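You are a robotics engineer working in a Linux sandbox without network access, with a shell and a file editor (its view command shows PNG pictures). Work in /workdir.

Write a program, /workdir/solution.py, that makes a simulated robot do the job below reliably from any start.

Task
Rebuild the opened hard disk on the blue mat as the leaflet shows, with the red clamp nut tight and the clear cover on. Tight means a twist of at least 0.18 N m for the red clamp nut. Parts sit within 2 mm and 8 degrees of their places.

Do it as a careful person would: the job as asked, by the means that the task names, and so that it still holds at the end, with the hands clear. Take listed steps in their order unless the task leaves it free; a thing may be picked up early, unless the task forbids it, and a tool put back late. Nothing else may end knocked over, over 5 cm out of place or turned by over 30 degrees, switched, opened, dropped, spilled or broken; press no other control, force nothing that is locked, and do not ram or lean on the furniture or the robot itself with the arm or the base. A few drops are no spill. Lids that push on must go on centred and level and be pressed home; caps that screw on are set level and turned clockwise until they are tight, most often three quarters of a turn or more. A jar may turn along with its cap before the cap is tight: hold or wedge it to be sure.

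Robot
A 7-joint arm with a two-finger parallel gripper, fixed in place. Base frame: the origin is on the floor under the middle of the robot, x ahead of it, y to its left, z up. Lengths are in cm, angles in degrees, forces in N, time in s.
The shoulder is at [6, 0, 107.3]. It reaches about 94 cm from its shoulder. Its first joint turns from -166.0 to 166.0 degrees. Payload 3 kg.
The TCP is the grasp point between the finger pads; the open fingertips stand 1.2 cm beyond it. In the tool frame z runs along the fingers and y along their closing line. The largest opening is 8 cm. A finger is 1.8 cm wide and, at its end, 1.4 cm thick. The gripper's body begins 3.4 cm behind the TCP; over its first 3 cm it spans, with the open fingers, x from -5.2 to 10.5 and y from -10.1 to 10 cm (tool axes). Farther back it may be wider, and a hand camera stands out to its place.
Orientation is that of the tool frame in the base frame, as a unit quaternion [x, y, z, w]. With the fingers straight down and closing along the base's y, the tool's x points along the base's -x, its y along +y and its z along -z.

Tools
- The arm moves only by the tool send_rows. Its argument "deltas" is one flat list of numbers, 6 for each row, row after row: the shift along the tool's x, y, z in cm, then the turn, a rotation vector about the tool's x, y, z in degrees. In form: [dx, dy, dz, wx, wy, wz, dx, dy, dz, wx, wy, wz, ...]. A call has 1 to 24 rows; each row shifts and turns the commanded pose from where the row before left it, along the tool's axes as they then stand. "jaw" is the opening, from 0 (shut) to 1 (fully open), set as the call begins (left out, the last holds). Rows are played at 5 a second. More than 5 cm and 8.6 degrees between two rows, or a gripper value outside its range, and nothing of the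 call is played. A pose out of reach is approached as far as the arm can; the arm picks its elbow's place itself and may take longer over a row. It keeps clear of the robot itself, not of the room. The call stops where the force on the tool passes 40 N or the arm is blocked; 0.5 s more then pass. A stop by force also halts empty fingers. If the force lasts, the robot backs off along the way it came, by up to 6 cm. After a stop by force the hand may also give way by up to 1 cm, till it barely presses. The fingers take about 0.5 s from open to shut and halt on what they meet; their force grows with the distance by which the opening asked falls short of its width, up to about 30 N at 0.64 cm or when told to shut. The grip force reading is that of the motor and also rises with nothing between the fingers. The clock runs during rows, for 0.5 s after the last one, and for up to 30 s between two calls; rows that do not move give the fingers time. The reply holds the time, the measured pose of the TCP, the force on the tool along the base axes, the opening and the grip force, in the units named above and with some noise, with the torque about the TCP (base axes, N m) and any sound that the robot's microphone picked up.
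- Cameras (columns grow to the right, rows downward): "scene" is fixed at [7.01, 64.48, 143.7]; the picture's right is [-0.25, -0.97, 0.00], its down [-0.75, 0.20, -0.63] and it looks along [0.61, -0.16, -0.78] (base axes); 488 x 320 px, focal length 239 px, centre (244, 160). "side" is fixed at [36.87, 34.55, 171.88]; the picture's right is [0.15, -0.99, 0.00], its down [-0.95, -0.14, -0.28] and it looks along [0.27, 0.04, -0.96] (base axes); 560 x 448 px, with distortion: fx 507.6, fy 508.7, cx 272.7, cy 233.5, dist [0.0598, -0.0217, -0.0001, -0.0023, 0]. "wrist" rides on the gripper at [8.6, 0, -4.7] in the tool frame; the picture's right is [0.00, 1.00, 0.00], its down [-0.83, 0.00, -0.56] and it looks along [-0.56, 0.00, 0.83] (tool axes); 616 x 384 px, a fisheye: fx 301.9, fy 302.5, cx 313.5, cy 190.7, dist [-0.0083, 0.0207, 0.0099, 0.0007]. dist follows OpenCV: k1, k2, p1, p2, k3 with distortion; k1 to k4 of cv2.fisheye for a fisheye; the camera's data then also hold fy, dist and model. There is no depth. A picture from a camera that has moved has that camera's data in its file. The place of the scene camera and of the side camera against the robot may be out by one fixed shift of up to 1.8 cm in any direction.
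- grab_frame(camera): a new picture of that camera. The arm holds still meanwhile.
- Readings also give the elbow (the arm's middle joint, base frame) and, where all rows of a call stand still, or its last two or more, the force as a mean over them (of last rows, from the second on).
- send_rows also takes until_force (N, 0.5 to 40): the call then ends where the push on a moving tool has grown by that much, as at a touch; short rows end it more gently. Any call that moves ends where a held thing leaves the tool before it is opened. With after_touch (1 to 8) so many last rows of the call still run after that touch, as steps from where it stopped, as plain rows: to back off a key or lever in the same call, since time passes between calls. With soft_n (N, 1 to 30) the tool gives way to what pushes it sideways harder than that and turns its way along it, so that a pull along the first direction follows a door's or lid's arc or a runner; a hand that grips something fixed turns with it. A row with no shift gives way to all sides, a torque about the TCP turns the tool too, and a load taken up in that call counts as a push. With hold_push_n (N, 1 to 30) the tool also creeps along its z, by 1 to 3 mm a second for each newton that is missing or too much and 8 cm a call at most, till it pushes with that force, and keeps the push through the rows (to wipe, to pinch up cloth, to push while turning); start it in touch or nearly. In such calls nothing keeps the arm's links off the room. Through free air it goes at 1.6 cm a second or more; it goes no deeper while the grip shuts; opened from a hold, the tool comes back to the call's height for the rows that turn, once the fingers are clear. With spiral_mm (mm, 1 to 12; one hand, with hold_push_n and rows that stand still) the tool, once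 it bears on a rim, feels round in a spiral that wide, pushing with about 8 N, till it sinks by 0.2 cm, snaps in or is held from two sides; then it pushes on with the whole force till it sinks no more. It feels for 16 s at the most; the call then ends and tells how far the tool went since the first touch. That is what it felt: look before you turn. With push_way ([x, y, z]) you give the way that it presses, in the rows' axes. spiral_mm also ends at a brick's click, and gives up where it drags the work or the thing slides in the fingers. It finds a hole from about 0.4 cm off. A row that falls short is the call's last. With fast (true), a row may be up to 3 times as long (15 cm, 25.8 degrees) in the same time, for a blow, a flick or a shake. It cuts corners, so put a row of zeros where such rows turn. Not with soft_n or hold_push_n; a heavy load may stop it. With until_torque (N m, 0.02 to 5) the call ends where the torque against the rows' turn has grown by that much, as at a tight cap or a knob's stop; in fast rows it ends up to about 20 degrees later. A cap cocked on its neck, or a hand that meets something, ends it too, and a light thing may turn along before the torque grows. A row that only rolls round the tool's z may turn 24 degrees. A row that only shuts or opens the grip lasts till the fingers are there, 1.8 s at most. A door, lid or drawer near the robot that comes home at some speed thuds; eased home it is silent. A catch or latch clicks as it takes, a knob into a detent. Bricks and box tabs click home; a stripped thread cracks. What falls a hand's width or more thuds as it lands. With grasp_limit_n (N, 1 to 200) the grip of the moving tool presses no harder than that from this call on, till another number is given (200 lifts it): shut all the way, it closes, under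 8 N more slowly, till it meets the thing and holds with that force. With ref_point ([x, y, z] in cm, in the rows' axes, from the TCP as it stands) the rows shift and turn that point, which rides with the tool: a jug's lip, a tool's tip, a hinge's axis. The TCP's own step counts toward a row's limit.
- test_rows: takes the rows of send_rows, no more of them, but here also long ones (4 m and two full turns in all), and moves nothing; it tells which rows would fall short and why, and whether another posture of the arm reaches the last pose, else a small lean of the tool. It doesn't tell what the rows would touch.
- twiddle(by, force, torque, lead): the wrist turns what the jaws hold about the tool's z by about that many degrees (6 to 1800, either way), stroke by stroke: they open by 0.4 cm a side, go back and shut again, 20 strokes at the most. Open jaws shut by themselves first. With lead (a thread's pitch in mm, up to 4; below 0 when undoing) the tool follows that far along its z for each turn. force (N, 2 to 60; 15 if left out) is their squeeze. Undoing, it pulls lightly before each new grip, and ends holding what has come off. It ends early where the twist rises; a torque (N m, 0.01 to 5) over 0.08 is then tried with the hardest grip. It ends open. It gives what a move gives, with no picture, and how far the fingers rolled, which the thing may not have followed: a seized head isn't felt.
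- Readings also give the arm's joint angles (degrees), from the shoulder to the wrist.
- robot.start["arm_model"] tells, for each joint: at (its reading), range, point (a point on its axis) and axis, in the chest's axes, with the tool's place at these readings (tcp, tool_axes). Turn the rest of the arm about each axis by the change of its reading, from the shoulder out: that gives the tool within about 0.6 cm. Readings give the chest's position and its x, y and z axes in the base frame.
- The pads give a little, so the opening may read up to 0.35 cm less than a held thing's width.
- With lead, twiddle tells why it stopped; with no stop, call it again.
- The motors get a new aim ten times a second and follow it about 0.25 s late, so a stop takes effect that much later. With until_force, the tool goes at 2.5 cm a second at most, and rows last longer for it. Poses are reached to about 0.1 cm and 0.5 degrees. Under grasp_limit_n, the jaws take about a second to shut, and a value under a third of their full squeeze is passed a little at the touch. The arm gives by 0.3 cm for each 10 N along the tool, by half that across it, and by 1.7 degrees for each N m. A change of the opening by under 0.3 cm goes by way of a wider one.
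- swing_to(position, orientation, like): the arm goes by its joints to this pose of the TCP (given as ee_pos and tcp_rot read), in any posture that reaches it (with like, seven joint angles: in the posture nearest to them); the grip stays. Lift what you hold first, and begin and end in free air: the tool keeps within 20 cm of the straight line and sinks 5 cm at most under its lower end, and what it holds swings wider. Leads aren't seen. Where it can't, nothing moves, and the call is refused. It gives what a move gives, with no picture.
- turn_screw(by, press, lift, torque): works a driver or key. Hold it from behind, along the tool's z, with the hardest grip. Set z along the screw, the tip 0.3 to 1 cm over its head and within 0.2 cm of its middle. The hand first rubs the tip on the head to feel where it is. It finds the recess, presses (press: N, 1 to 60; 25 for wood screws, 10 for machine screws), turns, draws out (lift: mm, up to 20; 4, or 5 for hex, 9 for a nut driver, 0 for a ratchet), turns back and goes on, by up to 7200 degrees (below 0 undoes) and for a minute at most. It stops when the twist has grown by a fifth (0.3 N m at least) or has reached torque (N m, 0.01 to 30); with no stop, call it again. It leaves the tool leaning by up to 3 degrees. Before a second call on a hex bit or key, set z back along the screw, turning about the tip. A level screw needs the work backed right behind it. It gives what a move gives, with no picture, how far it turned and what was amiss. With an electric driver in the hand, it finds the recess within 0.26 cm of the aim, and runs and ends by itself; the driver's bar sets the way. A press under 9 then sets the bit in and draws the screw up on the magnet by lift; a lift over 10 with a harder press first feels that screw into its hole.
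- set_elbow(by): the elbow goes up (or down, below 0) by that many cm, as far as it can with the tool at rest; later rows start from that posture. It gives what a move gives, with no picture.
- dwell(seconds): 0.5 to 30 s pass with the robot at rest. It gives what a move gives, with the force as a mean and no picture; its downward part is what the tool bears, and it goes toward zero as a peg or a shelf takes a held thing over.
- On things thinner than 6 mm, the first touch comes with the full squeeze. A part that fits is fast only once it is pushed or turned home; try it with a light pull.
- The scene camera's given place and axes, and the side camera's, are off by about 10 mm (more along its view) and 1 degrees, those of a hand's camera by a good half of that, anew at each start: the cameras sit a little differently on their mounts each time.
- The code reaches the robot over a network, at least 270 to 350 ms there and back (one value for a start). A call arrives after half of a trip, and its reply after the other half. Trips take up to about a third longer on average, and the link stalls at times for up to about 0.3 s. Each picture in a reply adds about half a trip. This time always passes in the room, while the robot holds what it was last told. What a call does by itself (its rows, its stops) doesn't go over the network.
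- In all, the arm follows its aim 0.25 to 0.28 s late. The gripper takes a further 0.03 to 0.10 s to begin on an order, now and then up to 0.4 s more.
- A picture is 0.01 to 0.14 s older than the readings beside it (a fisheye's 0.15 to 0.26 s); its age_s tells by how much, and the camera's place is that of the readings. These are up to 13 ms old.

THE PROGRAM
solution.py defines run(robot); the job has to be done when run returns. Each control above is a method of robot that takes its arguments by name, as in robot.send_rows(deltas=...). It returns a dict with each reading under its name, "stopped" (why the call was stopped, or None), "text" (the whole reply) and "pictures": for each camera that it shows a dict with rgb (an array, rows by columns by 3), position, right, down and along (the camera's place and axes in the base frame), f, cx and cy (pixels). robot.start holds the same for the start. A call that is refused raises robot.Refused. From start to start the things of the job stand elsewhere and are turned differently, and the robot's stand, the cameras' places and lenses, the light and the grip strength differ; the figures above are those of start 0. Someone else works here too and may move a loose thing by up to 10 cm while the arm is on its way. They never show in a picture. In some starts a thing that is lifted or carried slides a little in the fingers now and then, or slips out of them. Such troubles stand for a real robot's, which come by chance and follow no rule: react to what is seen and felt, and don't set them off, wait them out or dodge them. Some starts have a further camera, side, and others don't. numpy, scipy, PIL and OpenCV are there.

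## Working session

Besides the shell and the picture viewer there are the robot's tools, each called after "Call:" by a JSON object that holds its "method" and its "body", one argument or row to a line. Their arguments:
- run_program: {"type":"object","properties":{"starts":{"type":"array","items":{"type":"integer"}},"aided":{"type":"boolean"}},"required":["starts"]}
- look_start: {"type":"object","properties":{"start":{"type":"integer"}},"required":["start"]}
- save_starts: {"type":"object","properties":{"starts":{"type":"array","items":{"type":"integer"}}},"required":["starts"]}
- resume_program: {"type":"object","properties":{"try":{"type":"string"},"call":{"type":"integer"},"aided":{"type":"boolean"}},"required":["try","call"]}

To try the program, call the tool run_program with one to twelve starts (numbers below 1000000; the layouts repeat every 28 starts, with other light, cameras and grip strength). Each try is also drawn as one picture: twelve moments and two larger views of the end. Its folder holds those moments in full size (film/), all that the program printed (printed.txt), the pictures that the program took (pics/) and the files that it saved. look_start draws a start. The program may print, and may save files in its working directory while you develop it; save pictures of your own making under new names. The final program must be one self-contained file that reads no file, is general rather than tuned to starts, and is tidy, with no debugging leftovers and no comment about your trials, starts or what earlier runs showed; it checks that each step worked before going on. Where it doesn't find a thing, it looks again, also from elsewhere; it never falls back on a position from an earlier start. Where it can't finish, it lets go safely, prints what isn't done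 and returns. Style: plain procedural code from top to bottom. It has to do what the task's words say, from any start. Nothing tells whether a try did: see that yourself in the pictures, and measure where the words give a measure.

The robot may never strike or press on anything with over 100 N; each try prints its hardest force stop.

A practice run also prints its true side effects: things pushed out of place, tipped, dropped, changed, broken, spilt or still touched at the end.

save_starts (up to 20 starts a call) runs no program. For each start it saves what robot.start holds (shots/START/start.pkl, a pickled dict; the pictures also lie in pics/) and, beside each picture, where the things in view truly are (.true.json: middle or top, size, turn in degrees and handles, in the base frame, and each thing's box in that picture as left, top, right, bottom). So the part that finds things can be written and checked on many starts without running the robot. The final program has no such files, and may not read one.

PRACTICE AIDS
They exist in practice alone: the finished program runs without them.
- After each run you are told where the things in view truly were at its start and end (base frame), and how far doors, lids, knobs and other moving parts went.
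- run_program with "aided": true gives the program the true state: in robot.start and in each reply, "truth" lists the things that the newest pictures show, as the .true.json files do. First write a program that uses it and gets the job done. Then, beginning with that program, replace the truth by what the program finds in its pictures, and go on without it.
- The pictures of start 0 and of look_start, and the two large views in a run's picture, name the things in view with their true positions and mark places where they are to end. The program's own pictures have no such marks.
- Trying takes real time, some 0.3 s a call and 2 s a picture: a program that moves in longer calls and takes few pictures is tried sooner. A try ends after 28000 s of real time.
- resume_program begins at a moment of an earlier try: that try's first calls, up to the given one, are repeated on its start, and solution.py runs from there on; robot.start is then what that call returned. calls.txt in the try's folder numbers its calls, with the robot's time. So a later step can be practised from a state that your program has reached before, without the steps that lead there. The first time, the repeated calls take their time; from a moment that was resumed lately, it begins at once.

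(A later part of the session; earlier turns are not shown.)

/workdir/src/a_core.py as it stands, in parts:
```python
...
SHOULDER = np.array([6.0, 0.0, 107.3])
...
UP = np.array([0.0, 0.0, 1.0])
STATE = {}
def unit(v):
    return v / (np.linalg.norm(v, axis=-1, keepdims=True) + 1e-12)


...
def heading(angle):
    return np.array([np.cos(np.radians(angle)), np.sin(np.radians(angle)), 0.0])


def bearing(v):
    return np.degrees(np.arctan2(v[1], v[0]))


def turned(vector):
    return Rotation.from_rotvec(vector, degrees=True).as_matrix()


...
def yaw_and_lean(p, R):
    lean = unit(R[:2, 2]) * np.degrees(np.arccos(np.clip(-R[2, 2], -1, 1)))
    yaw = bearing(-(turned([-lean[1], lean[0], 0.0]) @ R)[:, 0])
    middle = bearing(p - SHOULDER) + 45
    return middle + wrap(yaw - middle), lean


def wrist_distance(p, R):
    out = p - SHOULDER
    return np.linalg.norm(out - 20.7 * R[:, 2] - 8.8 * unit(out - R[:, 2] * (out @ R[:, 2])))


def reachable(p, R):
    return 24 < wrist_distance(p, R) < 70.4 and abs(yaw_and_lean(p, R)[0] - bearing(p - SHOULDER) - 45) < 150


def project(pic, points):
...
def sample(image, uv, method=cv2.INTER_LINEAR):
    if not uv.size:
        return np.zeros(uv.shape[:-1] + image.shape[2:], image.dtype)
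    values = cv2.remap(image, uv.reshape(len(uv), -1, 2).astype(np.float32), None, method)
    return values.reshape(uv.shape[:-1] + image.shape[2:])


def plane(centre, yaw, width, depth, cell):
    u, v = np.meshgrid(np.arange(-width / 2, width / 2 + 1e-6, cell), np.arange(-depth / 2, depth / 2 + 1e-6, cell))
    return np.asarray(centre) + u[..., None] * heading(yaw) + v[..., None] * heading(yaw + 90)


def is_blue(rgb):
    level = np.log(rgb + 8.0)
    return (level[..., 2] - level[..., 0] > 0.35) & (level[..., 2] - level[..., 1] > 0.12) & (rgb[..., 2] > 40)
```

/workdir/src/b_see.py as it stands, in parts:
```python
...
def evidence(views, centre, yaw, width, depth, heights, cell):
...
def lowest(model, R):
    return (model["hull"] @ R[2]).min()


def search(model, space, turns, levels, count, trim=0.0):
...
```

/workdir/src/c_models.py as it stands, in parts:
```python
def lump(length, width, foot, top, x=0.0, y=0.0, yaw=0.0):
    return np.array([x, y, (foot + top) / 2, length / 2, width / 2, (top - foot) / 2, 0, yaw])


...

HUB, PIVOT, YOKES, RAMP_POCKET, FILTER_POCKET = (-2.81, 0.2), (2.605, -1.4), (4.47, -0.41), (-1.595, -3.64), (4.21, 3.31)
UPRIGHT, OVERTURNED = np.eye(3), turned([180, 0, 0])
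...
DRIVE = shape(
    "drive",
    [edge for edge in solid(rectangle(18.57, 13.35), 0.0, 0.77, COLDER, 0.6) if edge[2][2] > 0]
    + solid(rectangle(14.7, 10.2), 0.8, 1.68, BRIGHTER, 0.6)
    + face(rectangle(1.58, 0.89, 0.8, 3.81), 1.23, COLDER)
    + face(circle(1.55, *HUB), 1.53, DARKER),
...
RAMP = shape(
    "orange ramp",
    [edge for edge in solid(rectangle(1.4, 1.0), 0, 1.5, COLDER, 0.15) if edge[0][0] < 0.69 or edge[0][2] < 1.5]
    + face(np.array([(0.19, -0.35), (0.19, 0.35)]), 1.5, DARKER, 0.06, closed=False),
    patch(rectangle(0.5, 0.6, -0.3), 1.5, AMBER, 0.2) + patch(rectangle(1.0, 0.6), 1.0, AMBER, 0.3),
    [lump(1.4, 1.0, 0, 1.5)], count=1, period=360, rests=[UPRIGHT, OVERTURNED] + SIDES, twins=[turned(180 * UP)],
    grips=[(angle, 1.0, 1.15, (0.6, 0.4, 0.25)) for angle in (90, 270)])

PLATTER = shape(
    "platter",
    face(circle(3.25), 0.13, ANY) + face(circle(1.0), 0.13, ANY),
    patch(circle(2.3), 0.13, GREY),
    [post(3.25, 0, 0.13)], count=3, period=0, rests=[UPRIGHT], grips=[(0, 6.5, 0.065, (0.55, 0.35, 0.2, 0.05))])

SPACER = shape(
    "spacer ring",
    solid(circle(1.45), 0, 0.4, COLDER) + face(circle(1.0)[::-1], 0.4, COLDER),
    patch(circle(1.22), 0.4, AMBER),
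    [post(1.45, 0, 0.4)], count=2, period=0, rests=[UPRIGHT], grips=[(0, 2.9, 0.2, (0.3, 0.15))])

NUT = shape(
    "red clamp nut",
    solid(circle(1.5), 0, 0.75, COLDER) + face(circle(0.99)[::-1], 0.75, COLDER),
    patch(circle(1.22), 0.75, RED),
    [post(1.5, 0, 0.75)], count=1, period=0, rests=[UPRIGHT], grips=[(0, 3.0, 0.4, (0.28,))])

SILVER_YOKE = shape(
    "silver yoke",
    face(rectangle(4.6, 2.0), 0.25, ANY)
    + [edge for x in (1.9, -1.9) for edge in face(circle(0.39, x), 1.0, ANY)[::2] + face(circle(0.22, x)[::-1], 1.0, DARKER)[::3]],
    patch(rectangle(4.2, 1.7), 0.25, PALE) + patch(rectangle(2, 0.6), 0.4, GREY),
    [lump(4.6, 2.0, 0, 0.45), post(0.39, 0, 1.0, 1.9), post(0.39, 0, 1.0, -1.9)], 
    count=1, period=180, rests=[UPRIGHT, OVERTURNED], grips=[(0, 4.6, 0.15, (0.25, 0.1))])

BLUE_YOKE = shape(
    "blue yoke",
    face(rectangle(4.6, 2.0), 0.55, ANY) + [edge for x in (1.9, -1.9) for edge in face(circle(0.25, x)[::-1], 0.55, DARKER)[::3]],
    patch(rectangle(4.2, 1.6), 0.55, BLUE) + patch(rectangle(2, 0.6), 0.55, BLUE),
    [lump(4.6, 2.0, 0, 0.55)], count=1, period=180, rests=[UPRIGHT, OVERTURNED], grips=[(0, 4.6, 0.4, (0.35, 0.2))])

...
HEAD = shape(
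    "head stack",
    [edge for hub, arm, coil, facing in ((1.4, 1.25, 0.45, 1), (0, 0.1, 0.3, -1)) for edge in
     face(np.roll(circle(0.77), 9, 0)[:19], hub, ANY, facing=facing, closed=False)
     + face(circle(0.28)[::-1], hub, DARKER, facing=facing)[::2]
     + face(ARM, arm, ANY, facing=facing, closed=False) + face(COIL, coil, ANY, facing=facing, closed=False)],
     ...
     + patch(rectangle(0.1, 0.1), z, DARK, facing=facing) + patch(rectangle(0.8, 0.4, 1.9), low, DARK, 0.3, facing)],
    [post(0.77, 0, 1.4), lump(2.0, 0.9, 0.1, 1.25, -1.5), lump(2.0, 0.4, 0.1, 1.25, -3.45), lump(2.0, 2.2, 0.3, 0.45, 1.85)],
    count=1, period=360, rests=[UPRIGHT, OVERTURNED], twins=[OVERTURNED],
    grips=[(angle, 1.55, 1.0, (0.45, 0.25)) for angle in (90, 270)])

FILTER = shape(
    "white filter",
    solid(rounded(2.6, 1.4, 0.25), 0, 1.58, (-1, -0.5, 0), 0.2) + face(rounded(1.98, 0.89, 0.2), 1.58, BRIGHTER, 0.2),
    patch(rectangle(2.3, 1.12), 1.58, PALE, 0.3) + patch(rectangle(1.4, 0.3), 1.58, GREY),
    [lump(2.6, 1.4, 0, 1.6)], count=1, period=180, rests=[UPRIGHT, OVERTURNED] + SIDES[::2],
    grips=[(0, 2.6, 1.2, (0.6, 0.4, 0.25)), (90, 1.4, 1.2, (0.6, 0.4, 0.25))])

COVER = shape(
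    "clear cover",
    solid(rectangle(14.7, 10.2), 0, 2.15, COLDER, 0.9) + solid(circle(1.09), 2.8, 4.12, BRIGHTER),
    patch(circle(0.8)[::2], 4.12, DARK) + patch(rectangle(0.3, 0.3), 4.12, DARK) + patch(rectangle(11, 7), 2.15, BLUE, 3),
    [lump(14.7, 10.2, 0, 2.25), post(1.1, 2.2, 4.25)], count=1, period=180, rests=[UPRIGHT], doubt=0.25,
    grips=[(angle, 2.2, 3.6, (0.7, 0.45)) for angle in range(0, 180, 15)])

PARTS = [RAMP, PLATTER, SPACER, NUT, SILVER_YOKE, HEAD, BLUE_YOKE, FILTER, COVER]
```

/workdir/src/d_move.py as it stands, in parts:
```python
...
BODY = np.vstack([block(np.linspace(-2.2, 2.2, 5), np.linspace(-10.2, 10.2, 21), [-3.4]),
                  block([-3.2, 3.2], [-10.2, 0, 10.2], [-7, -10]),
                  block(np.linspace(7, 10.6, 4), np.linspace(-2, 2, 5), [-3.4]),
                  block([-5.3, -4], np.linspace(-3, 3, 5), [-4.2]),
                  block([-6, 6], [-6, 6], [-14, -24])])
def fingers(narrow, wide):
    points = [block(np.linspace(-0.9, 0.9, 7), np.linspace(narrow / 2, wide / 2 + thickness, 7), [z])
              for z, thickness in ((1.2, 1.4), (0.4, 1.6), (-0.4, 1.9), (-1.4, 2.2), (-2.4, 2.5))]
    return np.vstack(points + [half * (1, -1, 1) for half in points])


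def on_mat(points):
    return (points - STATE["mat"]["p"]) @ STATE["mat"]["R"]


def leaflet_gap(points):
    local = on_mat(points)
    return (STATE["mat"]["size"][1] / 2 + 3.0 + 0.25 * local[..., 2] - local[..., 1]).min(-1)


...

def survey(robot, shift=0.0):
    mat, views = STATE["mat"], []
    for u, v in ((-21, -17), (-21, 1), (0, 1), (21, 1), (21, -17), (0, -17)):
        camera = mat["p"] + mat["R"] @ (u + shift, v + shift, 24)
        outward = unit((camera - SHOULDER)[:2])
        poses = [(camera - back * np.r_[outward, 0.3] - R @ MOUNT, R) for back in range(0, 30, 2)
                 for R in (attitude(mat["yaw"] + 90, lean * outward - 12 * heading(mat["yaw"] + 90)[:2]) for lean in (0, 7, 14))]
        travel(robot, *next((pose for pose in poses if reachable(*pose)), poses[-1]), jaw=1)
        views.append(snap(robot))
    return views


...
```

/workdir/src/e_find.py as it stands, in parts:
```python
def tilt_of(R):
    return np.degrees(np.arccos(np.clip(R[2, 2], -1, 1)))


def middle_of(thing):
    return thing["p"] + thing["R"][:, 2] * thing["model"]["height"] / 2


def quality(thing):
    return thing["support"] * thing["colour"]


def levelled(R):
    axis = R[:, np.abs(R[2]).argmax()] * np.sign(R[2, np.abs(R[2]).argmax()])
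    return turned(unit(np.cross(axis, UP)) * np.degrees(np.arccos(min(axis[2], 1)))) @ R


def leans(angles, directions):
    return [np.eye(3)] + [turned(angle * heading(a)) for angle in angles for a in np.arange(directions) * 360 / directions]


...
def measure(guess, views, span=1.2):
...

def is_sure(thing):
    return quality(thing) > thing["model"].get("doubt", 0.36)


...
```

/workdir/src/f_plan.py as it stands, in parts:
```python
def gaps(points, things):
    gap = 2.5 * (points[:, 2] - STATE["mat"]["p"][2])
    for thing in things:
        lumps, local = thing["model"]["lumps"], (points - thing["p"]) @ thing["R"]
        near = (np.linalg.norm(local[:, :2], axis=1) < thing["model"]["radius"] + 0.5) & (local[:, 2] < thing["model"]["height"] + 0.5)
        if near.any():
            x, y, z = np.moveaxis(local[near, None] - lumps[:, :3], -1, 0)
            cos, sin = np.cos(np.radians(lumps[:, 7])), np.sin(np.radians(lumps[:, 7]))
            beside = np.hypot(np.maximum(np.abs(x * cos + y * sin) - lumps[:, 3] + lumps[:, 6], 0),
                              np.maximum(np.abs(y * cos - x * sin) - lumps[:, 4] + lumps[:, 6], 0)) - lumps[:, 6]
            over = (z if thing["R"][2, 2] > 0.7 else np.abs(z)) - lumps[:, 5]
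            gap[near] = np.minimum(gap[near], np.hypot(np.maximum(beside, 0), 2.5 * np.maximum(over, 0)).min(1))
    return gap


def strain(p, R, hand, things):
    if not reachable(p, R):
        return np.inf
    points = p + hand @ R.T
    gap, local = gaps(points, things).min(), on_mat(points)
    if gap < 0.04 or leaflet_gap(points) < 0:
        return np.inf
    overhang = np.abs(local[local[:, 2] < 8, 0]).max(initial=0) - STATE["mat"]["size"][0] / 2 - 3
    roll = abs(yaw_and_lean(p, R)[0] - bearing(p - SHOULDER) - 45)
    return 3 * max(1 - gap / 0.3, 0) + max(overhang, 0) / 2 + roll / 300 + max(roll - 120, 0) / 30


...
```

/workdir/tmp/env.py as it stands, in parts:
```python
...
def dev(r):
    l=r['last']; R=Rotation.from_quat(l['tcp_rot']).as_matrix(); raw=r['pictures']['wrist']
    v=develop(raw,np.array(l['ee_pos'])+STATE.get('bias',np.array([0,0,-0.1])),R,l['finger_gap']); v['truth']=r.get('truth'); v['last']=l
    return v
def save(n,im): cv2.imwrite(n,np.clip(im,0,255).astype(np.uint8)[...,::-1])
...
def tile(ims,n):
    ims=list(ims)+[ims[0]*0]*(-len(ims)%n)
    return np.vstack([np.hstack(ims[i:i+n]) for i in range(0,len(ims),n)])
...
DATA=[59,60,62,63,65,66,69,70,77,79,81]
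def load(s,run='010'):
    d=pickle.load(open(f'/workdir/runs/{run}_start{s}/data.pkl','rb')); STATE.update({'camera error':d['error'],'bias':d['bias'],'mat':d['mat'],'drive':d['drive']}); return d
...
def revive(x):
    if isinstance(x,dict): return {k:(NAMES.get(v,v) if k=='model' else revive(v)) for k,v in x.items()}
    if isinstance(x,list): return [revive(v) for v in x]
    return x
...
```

```bash
cd /workdir; python3 - <<'E'
import re
s=open('src/c_models.py').read()
s=s.replace('''HUB, PIVOT''','''def across(axis, width, height, depths=(0.6, 0.4, 0.2, 0.0), x=0.0):
    return np.array([x, 0, height]), UP if axis is None else heading(axis), width, depths


HUB, PIVOT''',1)
s=s.replace("grips=[(angle, 1.0, 1.15, (0.6, 0.4, 0.25)) for angle in (90, 270)])","doubt=0.5, tumbles=(70, 64),\n    grips=[across(90, 1.0, 1.15)], spare=[across(90, 1.0, 0.75), across(0, 1.4, 0.75)])")
s=s.replace("grips=[(0, 6.5, 0.065, (0.55, 0.35, 0.2, 0.05))])","tumbles=(60, 45),\n    grips=[across(0, 6.5, 0.065, (0.55, 0.35, 0.2, 0.05))], spare=[])")
s=s.replace("grips=[(0, 2.9, 0.2, (0.3, 0.15))])","tumbles=(60, 45),\n    grips=[across(0, 2.9, 0.2, (0.3, 0.15))], spare=[across(0, 2.9, 0.3, (0.15,))])")
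s=s.replace("grips=[(0, 3.0, 0.4, (0.28,))])","tumbles=(60, 45),\n    grips=[across(0, 3.0, 0.4, (0.4, 0.28))], spare=[across(0, 3.0, 0.55, (0.2,))])")
s=s.replace("grips=[(0, 4.6, 0.15, (0.25, 0.1))])","tumbles=(110, 104),\n    grips=[across(0, 4.6, 0.15, (0.25, 0.1))], spare=[across(90, 2.0, 0.12, x=x) for x in (0, 1.7)])")
s=s.replace("grips=[(0, 4.6, 0.4, (0.35, 0.2))])","tumbles=(110, 104),\n    grips=[across(0, 4.6, 0.4, (0.35, 0.2))], spare=[across(90, 2.0, 0.38, x=x) for x in (0, 1.7)])")
s=s.replace("grips=[(angle, 1.55, 1.0, (0.45, 0.25)) for angle in (90, 270)])","tumbles=(112, 106), grips=[across(90, 1.55, 1.0, (0.45, 0.25))],\n    spare=[across(angle, 1.55, height, (0.4, 0.2)) for angle in (90, 70, 110) for height in (0.9, 0.4)] + [across(0, 7.25, 0.4, (0.3, 0.15), -0.8)])")
s=s.replace("grips=[(0, 2.6, 1.2, (0.6, 0.4, 0.25)), (90, 1.4, 1.2, (0.6, 0.4, 0.25))])","tumbles=(70, 64), grips=[across(0, 2.6, 1.2), across(90, 1.4, 1.2)], spare=[across(0, 2.6, 0.8), across(90, 1.4, 0.8)])")
s=s.replace("grips=[(angle, 2.2, 3.6, (0.7, 0.45)) for angle in range(0, 180, 15)])","tumbles=(), grips=[across(angle, 2.2, 3.6, (0.7, 0.45)) for angle in range(0, 180, 15)], spare=[])")
s=s.replace("UP if axis is None else heading(axis)","heading(axis)")
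s=s.replace("lump(2.0, 2.2, 0.3, 0.45, 1.85)]","lump(1.0, 1.5, 0.3, 0.45, 1.35),\n     lump(1.0, 2.28, 0.3, 0.45, 2.34)]")
open('src/c_models.py','w').write(s)

s=open('src/a_core.py').read()
s=s.replace('''    return 24 < wrist_distance(p, R) < 70.4 and abs(yaw_and_lean(p, R)[0] - bearing(p - SHOULDER) - 45) < 150''','''    yaw, lean = yaw_and_lean(p, R)
    return (24 < wrist_distance(p, R) < 70.4 and abs(yaw - bearing(p - SHOULDER) - 45) < 150
            and lean @ unit((p - SHOULDER)[:2]) > np.linalg.norm(lean) - 62)''')
open('src/a_core.py','w').write(s)

s=open('src/d_move.py').read()
s=s.replace('''def survey(''','''def find_boards(views):
    mat = STATE["mat"]
    grid = plane(mat["p"] + 0.3 * UP, mat["yaw"], 80, 56, 0.2)
    covered = ~np.any([is_blue(sample(view["rgb"], project(view, grid))) for view in views], 0)
    covered &= (np.abs(on_mat(grid)[..., :2]) < np.array(mat["size"]) / 2 + 1).all(-1)
    boards = cv2.morphologyEx(covered.astype(np.uint8), cv2.MORPH_OPEN, cv2.getStructuringElement(cv2.MORPH_ELLIPSE, (19, 19)))
    return 0.2 * cv2.distanceTransform(1 - cv2.dilate(boards, np.ones((3, 3))), cv2.DIST_L2, 5)


def board_distance(points):
    cells = np.clip(np.round((on_mat(points)[:, :2] + (40, 28)) / 0.2).astype(int), 0, (400, 280))
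    return STATE["boards"][cells[:, 1], cells[:, 0]]


def survey(''')
open('src/d_move.py','w').write(s)

s=open('src/e_find.py').read()
a=s.index('def is_sure')
s=s[:a]+'''def outline_of(thing):
    return thing["p"] + thing["model"]["hull"] @ thing["R"].T


def is_in_drive(thing):
    local = (outline_of(thing) - STATE["drive"]["p"]) @ STATE["drive"]["R"]
    return (np.abs(local[:, :2]) < (7.5, 5.3)).all(1).any()


def is_sure(thing):
    middle, foot = middle_of(thing), on_mat(outline_of(thing))[:, 2].min()
    afloat = foot > 0.4 and (np.abs(on_mat(middle)[:2]) > np.array(STATE["mat"]["size"]) / 2).any()
    sunken = foot < 0.8 and (np.abs((outline_of(thing) - STATE["drive"]["p"]) @ STATE["drive"]["R"][:, :2]) < (7.5, 5.3)).all()
    return quality(thing) > thing["model"].get("doubt", 0.36) and not afloat and not sunken


def is_new(thing, known):
    return all(np.linalg.norm((middle_of(thing) - middle_of(other))[:2]) > 0.5 * thing["model"]["radius"]
               or middle_of(thing)[2] - middle_of(other)[2] > 0.3 for other in known if other["model"] is thing["model"])


def orientations(model, thorough):
    if not model["period"]:
        return leans([18, 40, 90] * thorough, 16)
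    yaws = [turned(a * UP) for a in np.arange(0, model["period"], min(12, 35 / model["radius"]))]
    slopes = leans([18] * (2 < model["radius"] < 5), 4)
    return [yaw @ lean @ rest for yaw in yaws for lean in slopes for rest in model["rests"]] if thorough else yaws


def spot_parts(views):
    mat = STATE["mat"]
    space = evidence(views, mat["p"], mat["yaw"], 72, 46, mat["p"][2] + np.arange(-0.3, 4.7, 0.3), 0.2)
    known = list(STATE["fitted"])
    for model in PARTS:
        for thorough in (False, True):
            missing = model["count"] - sum(thing["model"] is model for thing in known)
            if missing > 0:
                guesses = search(model, space, orientations(model, thorough), mat["p"][2] + np.array([-0.1, 3.7]), model["count"] + 3)
                things = [measure(guess, views) for guess in guesses if guess["score"] > max(0.12, 0.6 * guesses[model["count"] - 1]["score"])]
                for thing in sorted(things, key=quality, reverse=True):
                    if missing > 0 and is_sure(thing) and is_new(thing, known):
                        known.append(thing)
                        missing -= 1
    STATE["loose"] = known[len(STATE["fitted"]):]
'''
open('src/e_find.py','w').write(s)

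s=open('src/f_plan.py').read()
s=s[:s.index('def strain')].replace('''    gap = 2.5 * (points[:, 2] - STATE["mat"]["p"][2])
''','''    height = points[:, 2] - STATE["mat"]["p"][2]
    gap = np.minimum(2.5 * height, np.hypot(board_distance(points), 2.5 * np.maximum(height - 0.6, 0)))
''')+'''def strain(p, R, finger_points, things):
    if not reachable(p, R):
        return np.inf
    body = p + BODY @ R.T - 0.3 * UP
    local = on_mat(body)
    if leaflet_gap(body) < 0 or ((local[:, 2] < 2.4) & (board_distance(body) < 1)).any():
        return np.inf
    gap = gaps(np.vstack([body, p + finger_points @ R.T]), things).min()
    overhang = np.abs(local[local[:, 2] < 8, 0]).max(initial=0) - STATE["mat"]["size"][0] / 2 - 3
    yaw, lean = yaw_and_lean(p, R)
    roll, twist = abs(yaw - bearing(p - SHOULDER) - 45), np.linalg.norm(lean) - lean @ unit((p - SHOULDER)[:2])
    repeats = sum(np.exp(-np.linalg.norm(p - p1) / 2 - (1 - abs(R[:, 1] @ R1[:, 1])) * 12) for p1, R1 in STATE["failed"])
    comfort = max(overhang, 0) / 2 + roll / 300 + max(roll - 135, 0) / 15 + twist / 40 + 3 * repeats
    return comfort + 3 * max(1 - gap / 0.3, 0) if gap > 0.04 else np.inf


def alike(thing):
    return [dict(thing, R=thing["R"] @ turned(a * UP)) for a in np.arange(0, 360, thing["model"]["period"] or 7.5)]


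def tool_for(thing, grip):
    return thing["p"] + thing["R"] @ grip["p"], thing["R"] @ grip["R"]


def best_way(poses, grip, things, gaps_left=(0.0,)):
    best = dict(cost=np.inf)
    for play in (0.9, 0.55):
        opening = min(grip["width"] + play, 8)
        finger_points = fingers(grip["width"], opening)
        for left in gaps_left:
            for pose in poses if 6 * left + 1.2 - play < best["cost"] else []:
                p, R = tool_for(pose, grip)
                cost = 6 * left + 0.9 - play + strain(p + left * UP, R, finger_points, things)
                if cost < best["cost"]:
                    best = dict(cost=cost, pose=pose, left=left, opening=opening)
    return best


def grips(thing, kinds, pitches):
    down, options = -levelled(thing["R"])[2], []
    for rank, (point, axis, width, depths) in enumerate(kinds):
        for side in (1, -1)[:(1 + (thing["model"]["period"] == 360)) * (abs(axis @ down) < 0.1)]:
            for pitch in pitches:
                R = np.c_[np.cross(side * axis, down), side * axis, down] @ turned([0, pitch, 0])
                options += [dict(cost=abs(pitch) / 6 + i + rank / 20, p=point + (depth - 1.2) * R[:, 2], R=R, width=width)
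                            for i, depth in enumerate(depths)]
    return sorted(options, key=lambda grip: grip["cost"])


def surroundings(thing):
    return [STATE["drive"]] + STATE["fitted"] + [other for other in STATE["loose"] if other is not thing]


GAPS_LEFT = (0.0, 0.15, 0.3, 0.45)
PITCHES = (0, 5, -5, 10, -10, 15, -15, 20, -20, 25, -25, 32, 38, 44)


def plan_fitting(thing, seat):
    things, best = surroundings(thing), dict(cost=np.inf)
    for grip in grips(thing, thing["model"]["grips"], PITCHES) if tilt_of(thing["R"]) < 45 else []:
        if grip["cost"] < best["cost"]:
            pick = best_way(alike(thing), grip, things)
            if grip["cost"] + pick["cost"] < best["cost"]:
                place = best_way(alike(seat), grip, things, GAPS_LEFT)
                cost = grip["cost"] + pick["cost"] + place["cost"]
                if cost < best["cost"]:
                    best = dict(cost=cost, grip=grip, pick=pick, place=place)
    return best if best["cost"] < np.inf else None


def free_spots(thing):
    mat = STATE["mat"]
    spots = plane(mat["p"], mat["yaw"], *mat["size"], 1.0).reshape(-1, 3)
    room = np.minimum(board_distance(spots), (np.array(mat["size"]) / 2 - np.abs(on_mat(spots)[:, :2])).min(1))
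    for other in surroundings(thing)[1:]:
        room = np.minimum(room, np.linalg.norm((spots - other["p"])[:, :2], axis=1) - other["model"]["radius"])
    reach = np.linalg.norm((spots - SHOULDER)[:, :2], axis=1)
    merit = np.minimum(room, 9) - np.maximum(np.abs(reach - 58) - 10, 0) / 2 - np.maximum(on_mat(spots)[:, 1] - 4, 0) / 2
    merit -= np.linalg.norm(spots - STATE["drive"]["p"], axis=1) / 30
    merit[room < min(thing["model"]["radius"] + 0.5, 6)] = -np.inf
    chosen = []
    while len(chosen) < 3 and merit.max() > -np.inf:
        chosen.append(spots[merit.argmax()])
        merit[np.linalg.norm(spots - chosen[-1], axis=1) < 5] = -np.inf
    return chosen


def plan_setting_down(thing, R, grip):
    model, poses = thing["model"], []
    for spot in free_spots(thing):
        for R1 in (turned(a * UP) @ R for a in range(0, 360, 15)):
            poses.append(dict(model=model, p=spot - np.r_[(R1 @ model["hull"].mean(0))[:2], lowest(model, R1)], R=R1, depth=0.0))
    way = best_way(poses, grip, surroundings(thing), GAPS_LEFT + (0.7, 1.0))
    return dict(way, opening=min(grip["width"] + 2.5, 8)) if tilt_of(R @ levelled(R).T) > 5 else way


def plan_moving(thing, tumble):
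    model, options = thing["model"], []
    rest = levelled(thing["R"])
    for grip in grips(thing, model["grips"] + model["spare"], PITCHES):
        for angle in np.outer((1, -1), model["tumbles"]).ravel() if tumble else [0]:
            R = turned(angle * rest @ grip["R"][:, 1]) @ rest
            drop = lowest(model, R) + 0.4 - ((grip["p"] + BODY @ grip["R"].T) @ R[2]).min()
            if drop < 1 and R[2, 2] > rest[2, 2] + 0.3 * tumble - 0.01:
                options.append((grip["cost"] / (1 + 2 * tumble) + 6 * max(drop, 0) - abs(angle) / 4, grip, R))
    things, best = surroundings(thing), dict(cost=np.inf)
    for cost, grip, R in sorted(options, key=lambda option: option[0]):
        pick = best_way(alike(thing), grip, things) if cost + 1 < best["cost"] else None
        if pick and cost + pick["cost"] + 1 < best["cost"]:
            place = plan_setting_down(thing, R, grip)
            if cost + pick["cost"] + place["cost"] - 6 * place.get("left", 0) < best["cost"]:
                best = dict(cost=cost + pick["cost"] + place["cost"] - 6 * place["left"], grip=grip, pick=pick, place=place)
    return best if best["cost"] < np.inf else None


def seat_for(model, spot, foot, yaw, entry):
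    drive = STATE["drive"]
    return dict(model=model, p=drive["p"] + drive["R"] @ np.r_[spot, foot], R=drive["R"] @ turned(yaw * UP), depth=entry - foot)


STEPS = [(RAMP, RAMP_POCKET, 1.1, 28, 1.4), (PLATTER, HUB, 1.5, 0, 3.45), (SPACER, HUB, 1.63, 0, 3.45),
         (PLATTER, HUB, 2.03, 0, 3.45), (SPACER, HUB, 2.16, 0, 3.45), (PLATTER, HUB, 2.56, 0, 3.45), (NUT, HUB, 2.98, 0, 3.45),
         (SILVER_YOKE, YOKES, 1.1, 118, 2.85), (HEAD, PIVOT, 1.35, 28, 3.0), (BLUE_YOKE, YOKES, 1.88, 118, 2.85),
         (FILTER, FILTER_POCKET, 1.1, 0, 1.4), (COVER, (0, 0), 1.66, 0, 2.6)]
'''
open('src/f_plan.py','w').write(s)
E
cat > tmp/t12.py <<'E'
exec(open('/workdir/tmp/env.py').read())
def show(pl):
    if not pl: return 'NONE'
    g=pl['grip']; p,R=tool_for(pl['pick']['pose'],g); p2,R2=tool_for(pl['place']['pose'],g)
    return '%.1f(%.1f %.1f %.1f) w%.1f L%.2f lean %d/%d tilt %d'%(pl['cost'],g['cost'],pl['pick']['cost'],pl['place']['cost'],g['width'],pl['place']['left'],tilt_of(-R),tilt_of(-R2),tilt_of(pl['place']['pose']['R']))
ims=[]
for s in [int(a) for a in sys.argv[1:]] or DATA:
    d=load(s); mat=d['mat']; mat['p']=mat['p']-0.08*UP; STATE['fitted']=[]; STATE['failed']=[]; STATE['drive']=dict(d['drive'],model=DRIVE,p=d['drive']['p']-0.08*UP)
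    V=[dev(r) for r in d['log'][:14]]; STATE['boards']=find_boards(V); ims.append(np.dstack([np.clip(STATE['boards'][::-1]*30,0,255)]*3))
    STATE['loose']=revive(pickle.load(open(f'tmp/loose{s}.pkl','rb')))
    out=[];t0=time.time()
    for st in STEPS:
        seat=seat_for(*st); t=min([t for t in STATE['loose'] if t['model'] is st[0]],key=lambda t:np.linalg.norm(t['p']-SHOULDER))
        if st[0] in () or any(st[0] is m for m in (RAMP,HEAD,FILTER,COVER)):
            pl=plan_fitting(t,seat); out.append(st[0]['name'][:4]+' '+show(pl))
            if not pl or is_in_drive(t): out.append('move '+show(plan_moving(t,False)))
            if tilt_of(t['R'])>45: out.append('tumble '+show(plan_moving(t,True)))
        STATE['loose']=[x for x in STATE['loose'] if x is not t]; STATE['fitted'].append(seat)
    print(s%28,'%.0fs'%(time.time()-t0),' | '.join(out),flush=True)
save('tmp/a.png',tile(ims,3))
E
timeout 550 python3 tmp/t12.py 59 65 69 70 77 79
```

```text
3 4s oran 1.7(1.0 0.1 0.6) w1.0 L0.00 lean 0/0 tilt 0 | head 6.0(0.8 2.9 2.2) w1.6 L0.15 lean 5/4 tilt 0 | move 0.6(0.1 0.4 0.0) w1.6 L0.00 lean 0/0 tilt 0 | whit 5.1(2.0 0.3 2.8) w2.6 L0.45 lean 0/0 tilt 0 | clea 0.9(0.3 0.4 0.2) w2.2 L0.00 lean 0/0 tilt 0
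9 2s oran 1.9(1.0 0.2 0.7) w1.0 L0.00 lean 0/0 tilt 0 | head 2.5(0.0 0.2 2.3) w1.6 L0.00 lean 4/0 tilt 0 | whit 10.8(5.5 0.1 5.2) w1.4 L0.45 lean 14/15 tilt 0 | clea 6.6(5.7 0.4 0.5) w2.2 L0.00 lean 31/31 tilt 0
13 4s oran 1.9(1.0 0.3 0.6) w1.0 L0.00 lean 0/0 tilt 0 | head NONE | move 0.7(0.3 0.4 0.0) w7.2 L0.00 lean 0/0 tilt 180 | tumble NONE | whit 5.1(2.0 0.2 2.8) w2.6 L0.45 lean 0/0 tilt 0 | clea 0.6(0.2 0.2 0.1) w2.2 L0.00 lean 0/0 tilt 0
14 4s oran 1.9(1.0 0.3 0.7) w1.0 L0.00 lean 0/0 tilt 0 | head NONE | move 5.4(4.3 0.7 0.4) w1.6 L0.00 lean 4/24 tilt 0 | whit 5.0(2.0 0.2 2.8) w2.6 L0.45 lean 0/0 tilt 0 | clea 3.3(3.0 0.1 0.2) w2.2 L0.00 lean 14/14 tilt 0
21 2s oran NONE | move 0.2(0.1 0.1 0.0) w1.4 L0.00 lean 0/0 tilt 0 | head NONE | move 2.5(0.3 1.6 0.5) w7.2 L0.00 lean 0/0 tilt 0 | whit 5.0(2.0 0.2 2.9) w2.6 L0.45 lean 0/0 tilt 0 | clea 0.2(0.1 0.0 0.0) w2.2 L0.00 lean 0/0 tilt 0
23 4s oran 2.3(0.0 0.1 2.2) w1.0 L0.30 lean 0/0 tilt 0 | head NONE | move NONE | whit 5.0(2.0 0.2 2.8) w2.6 L0.45 lean 0/0 tilt 0 | clea 4.2(3.9 0.1 0.2) w2.2 L0.00 lean 19/19 tilt 0
```

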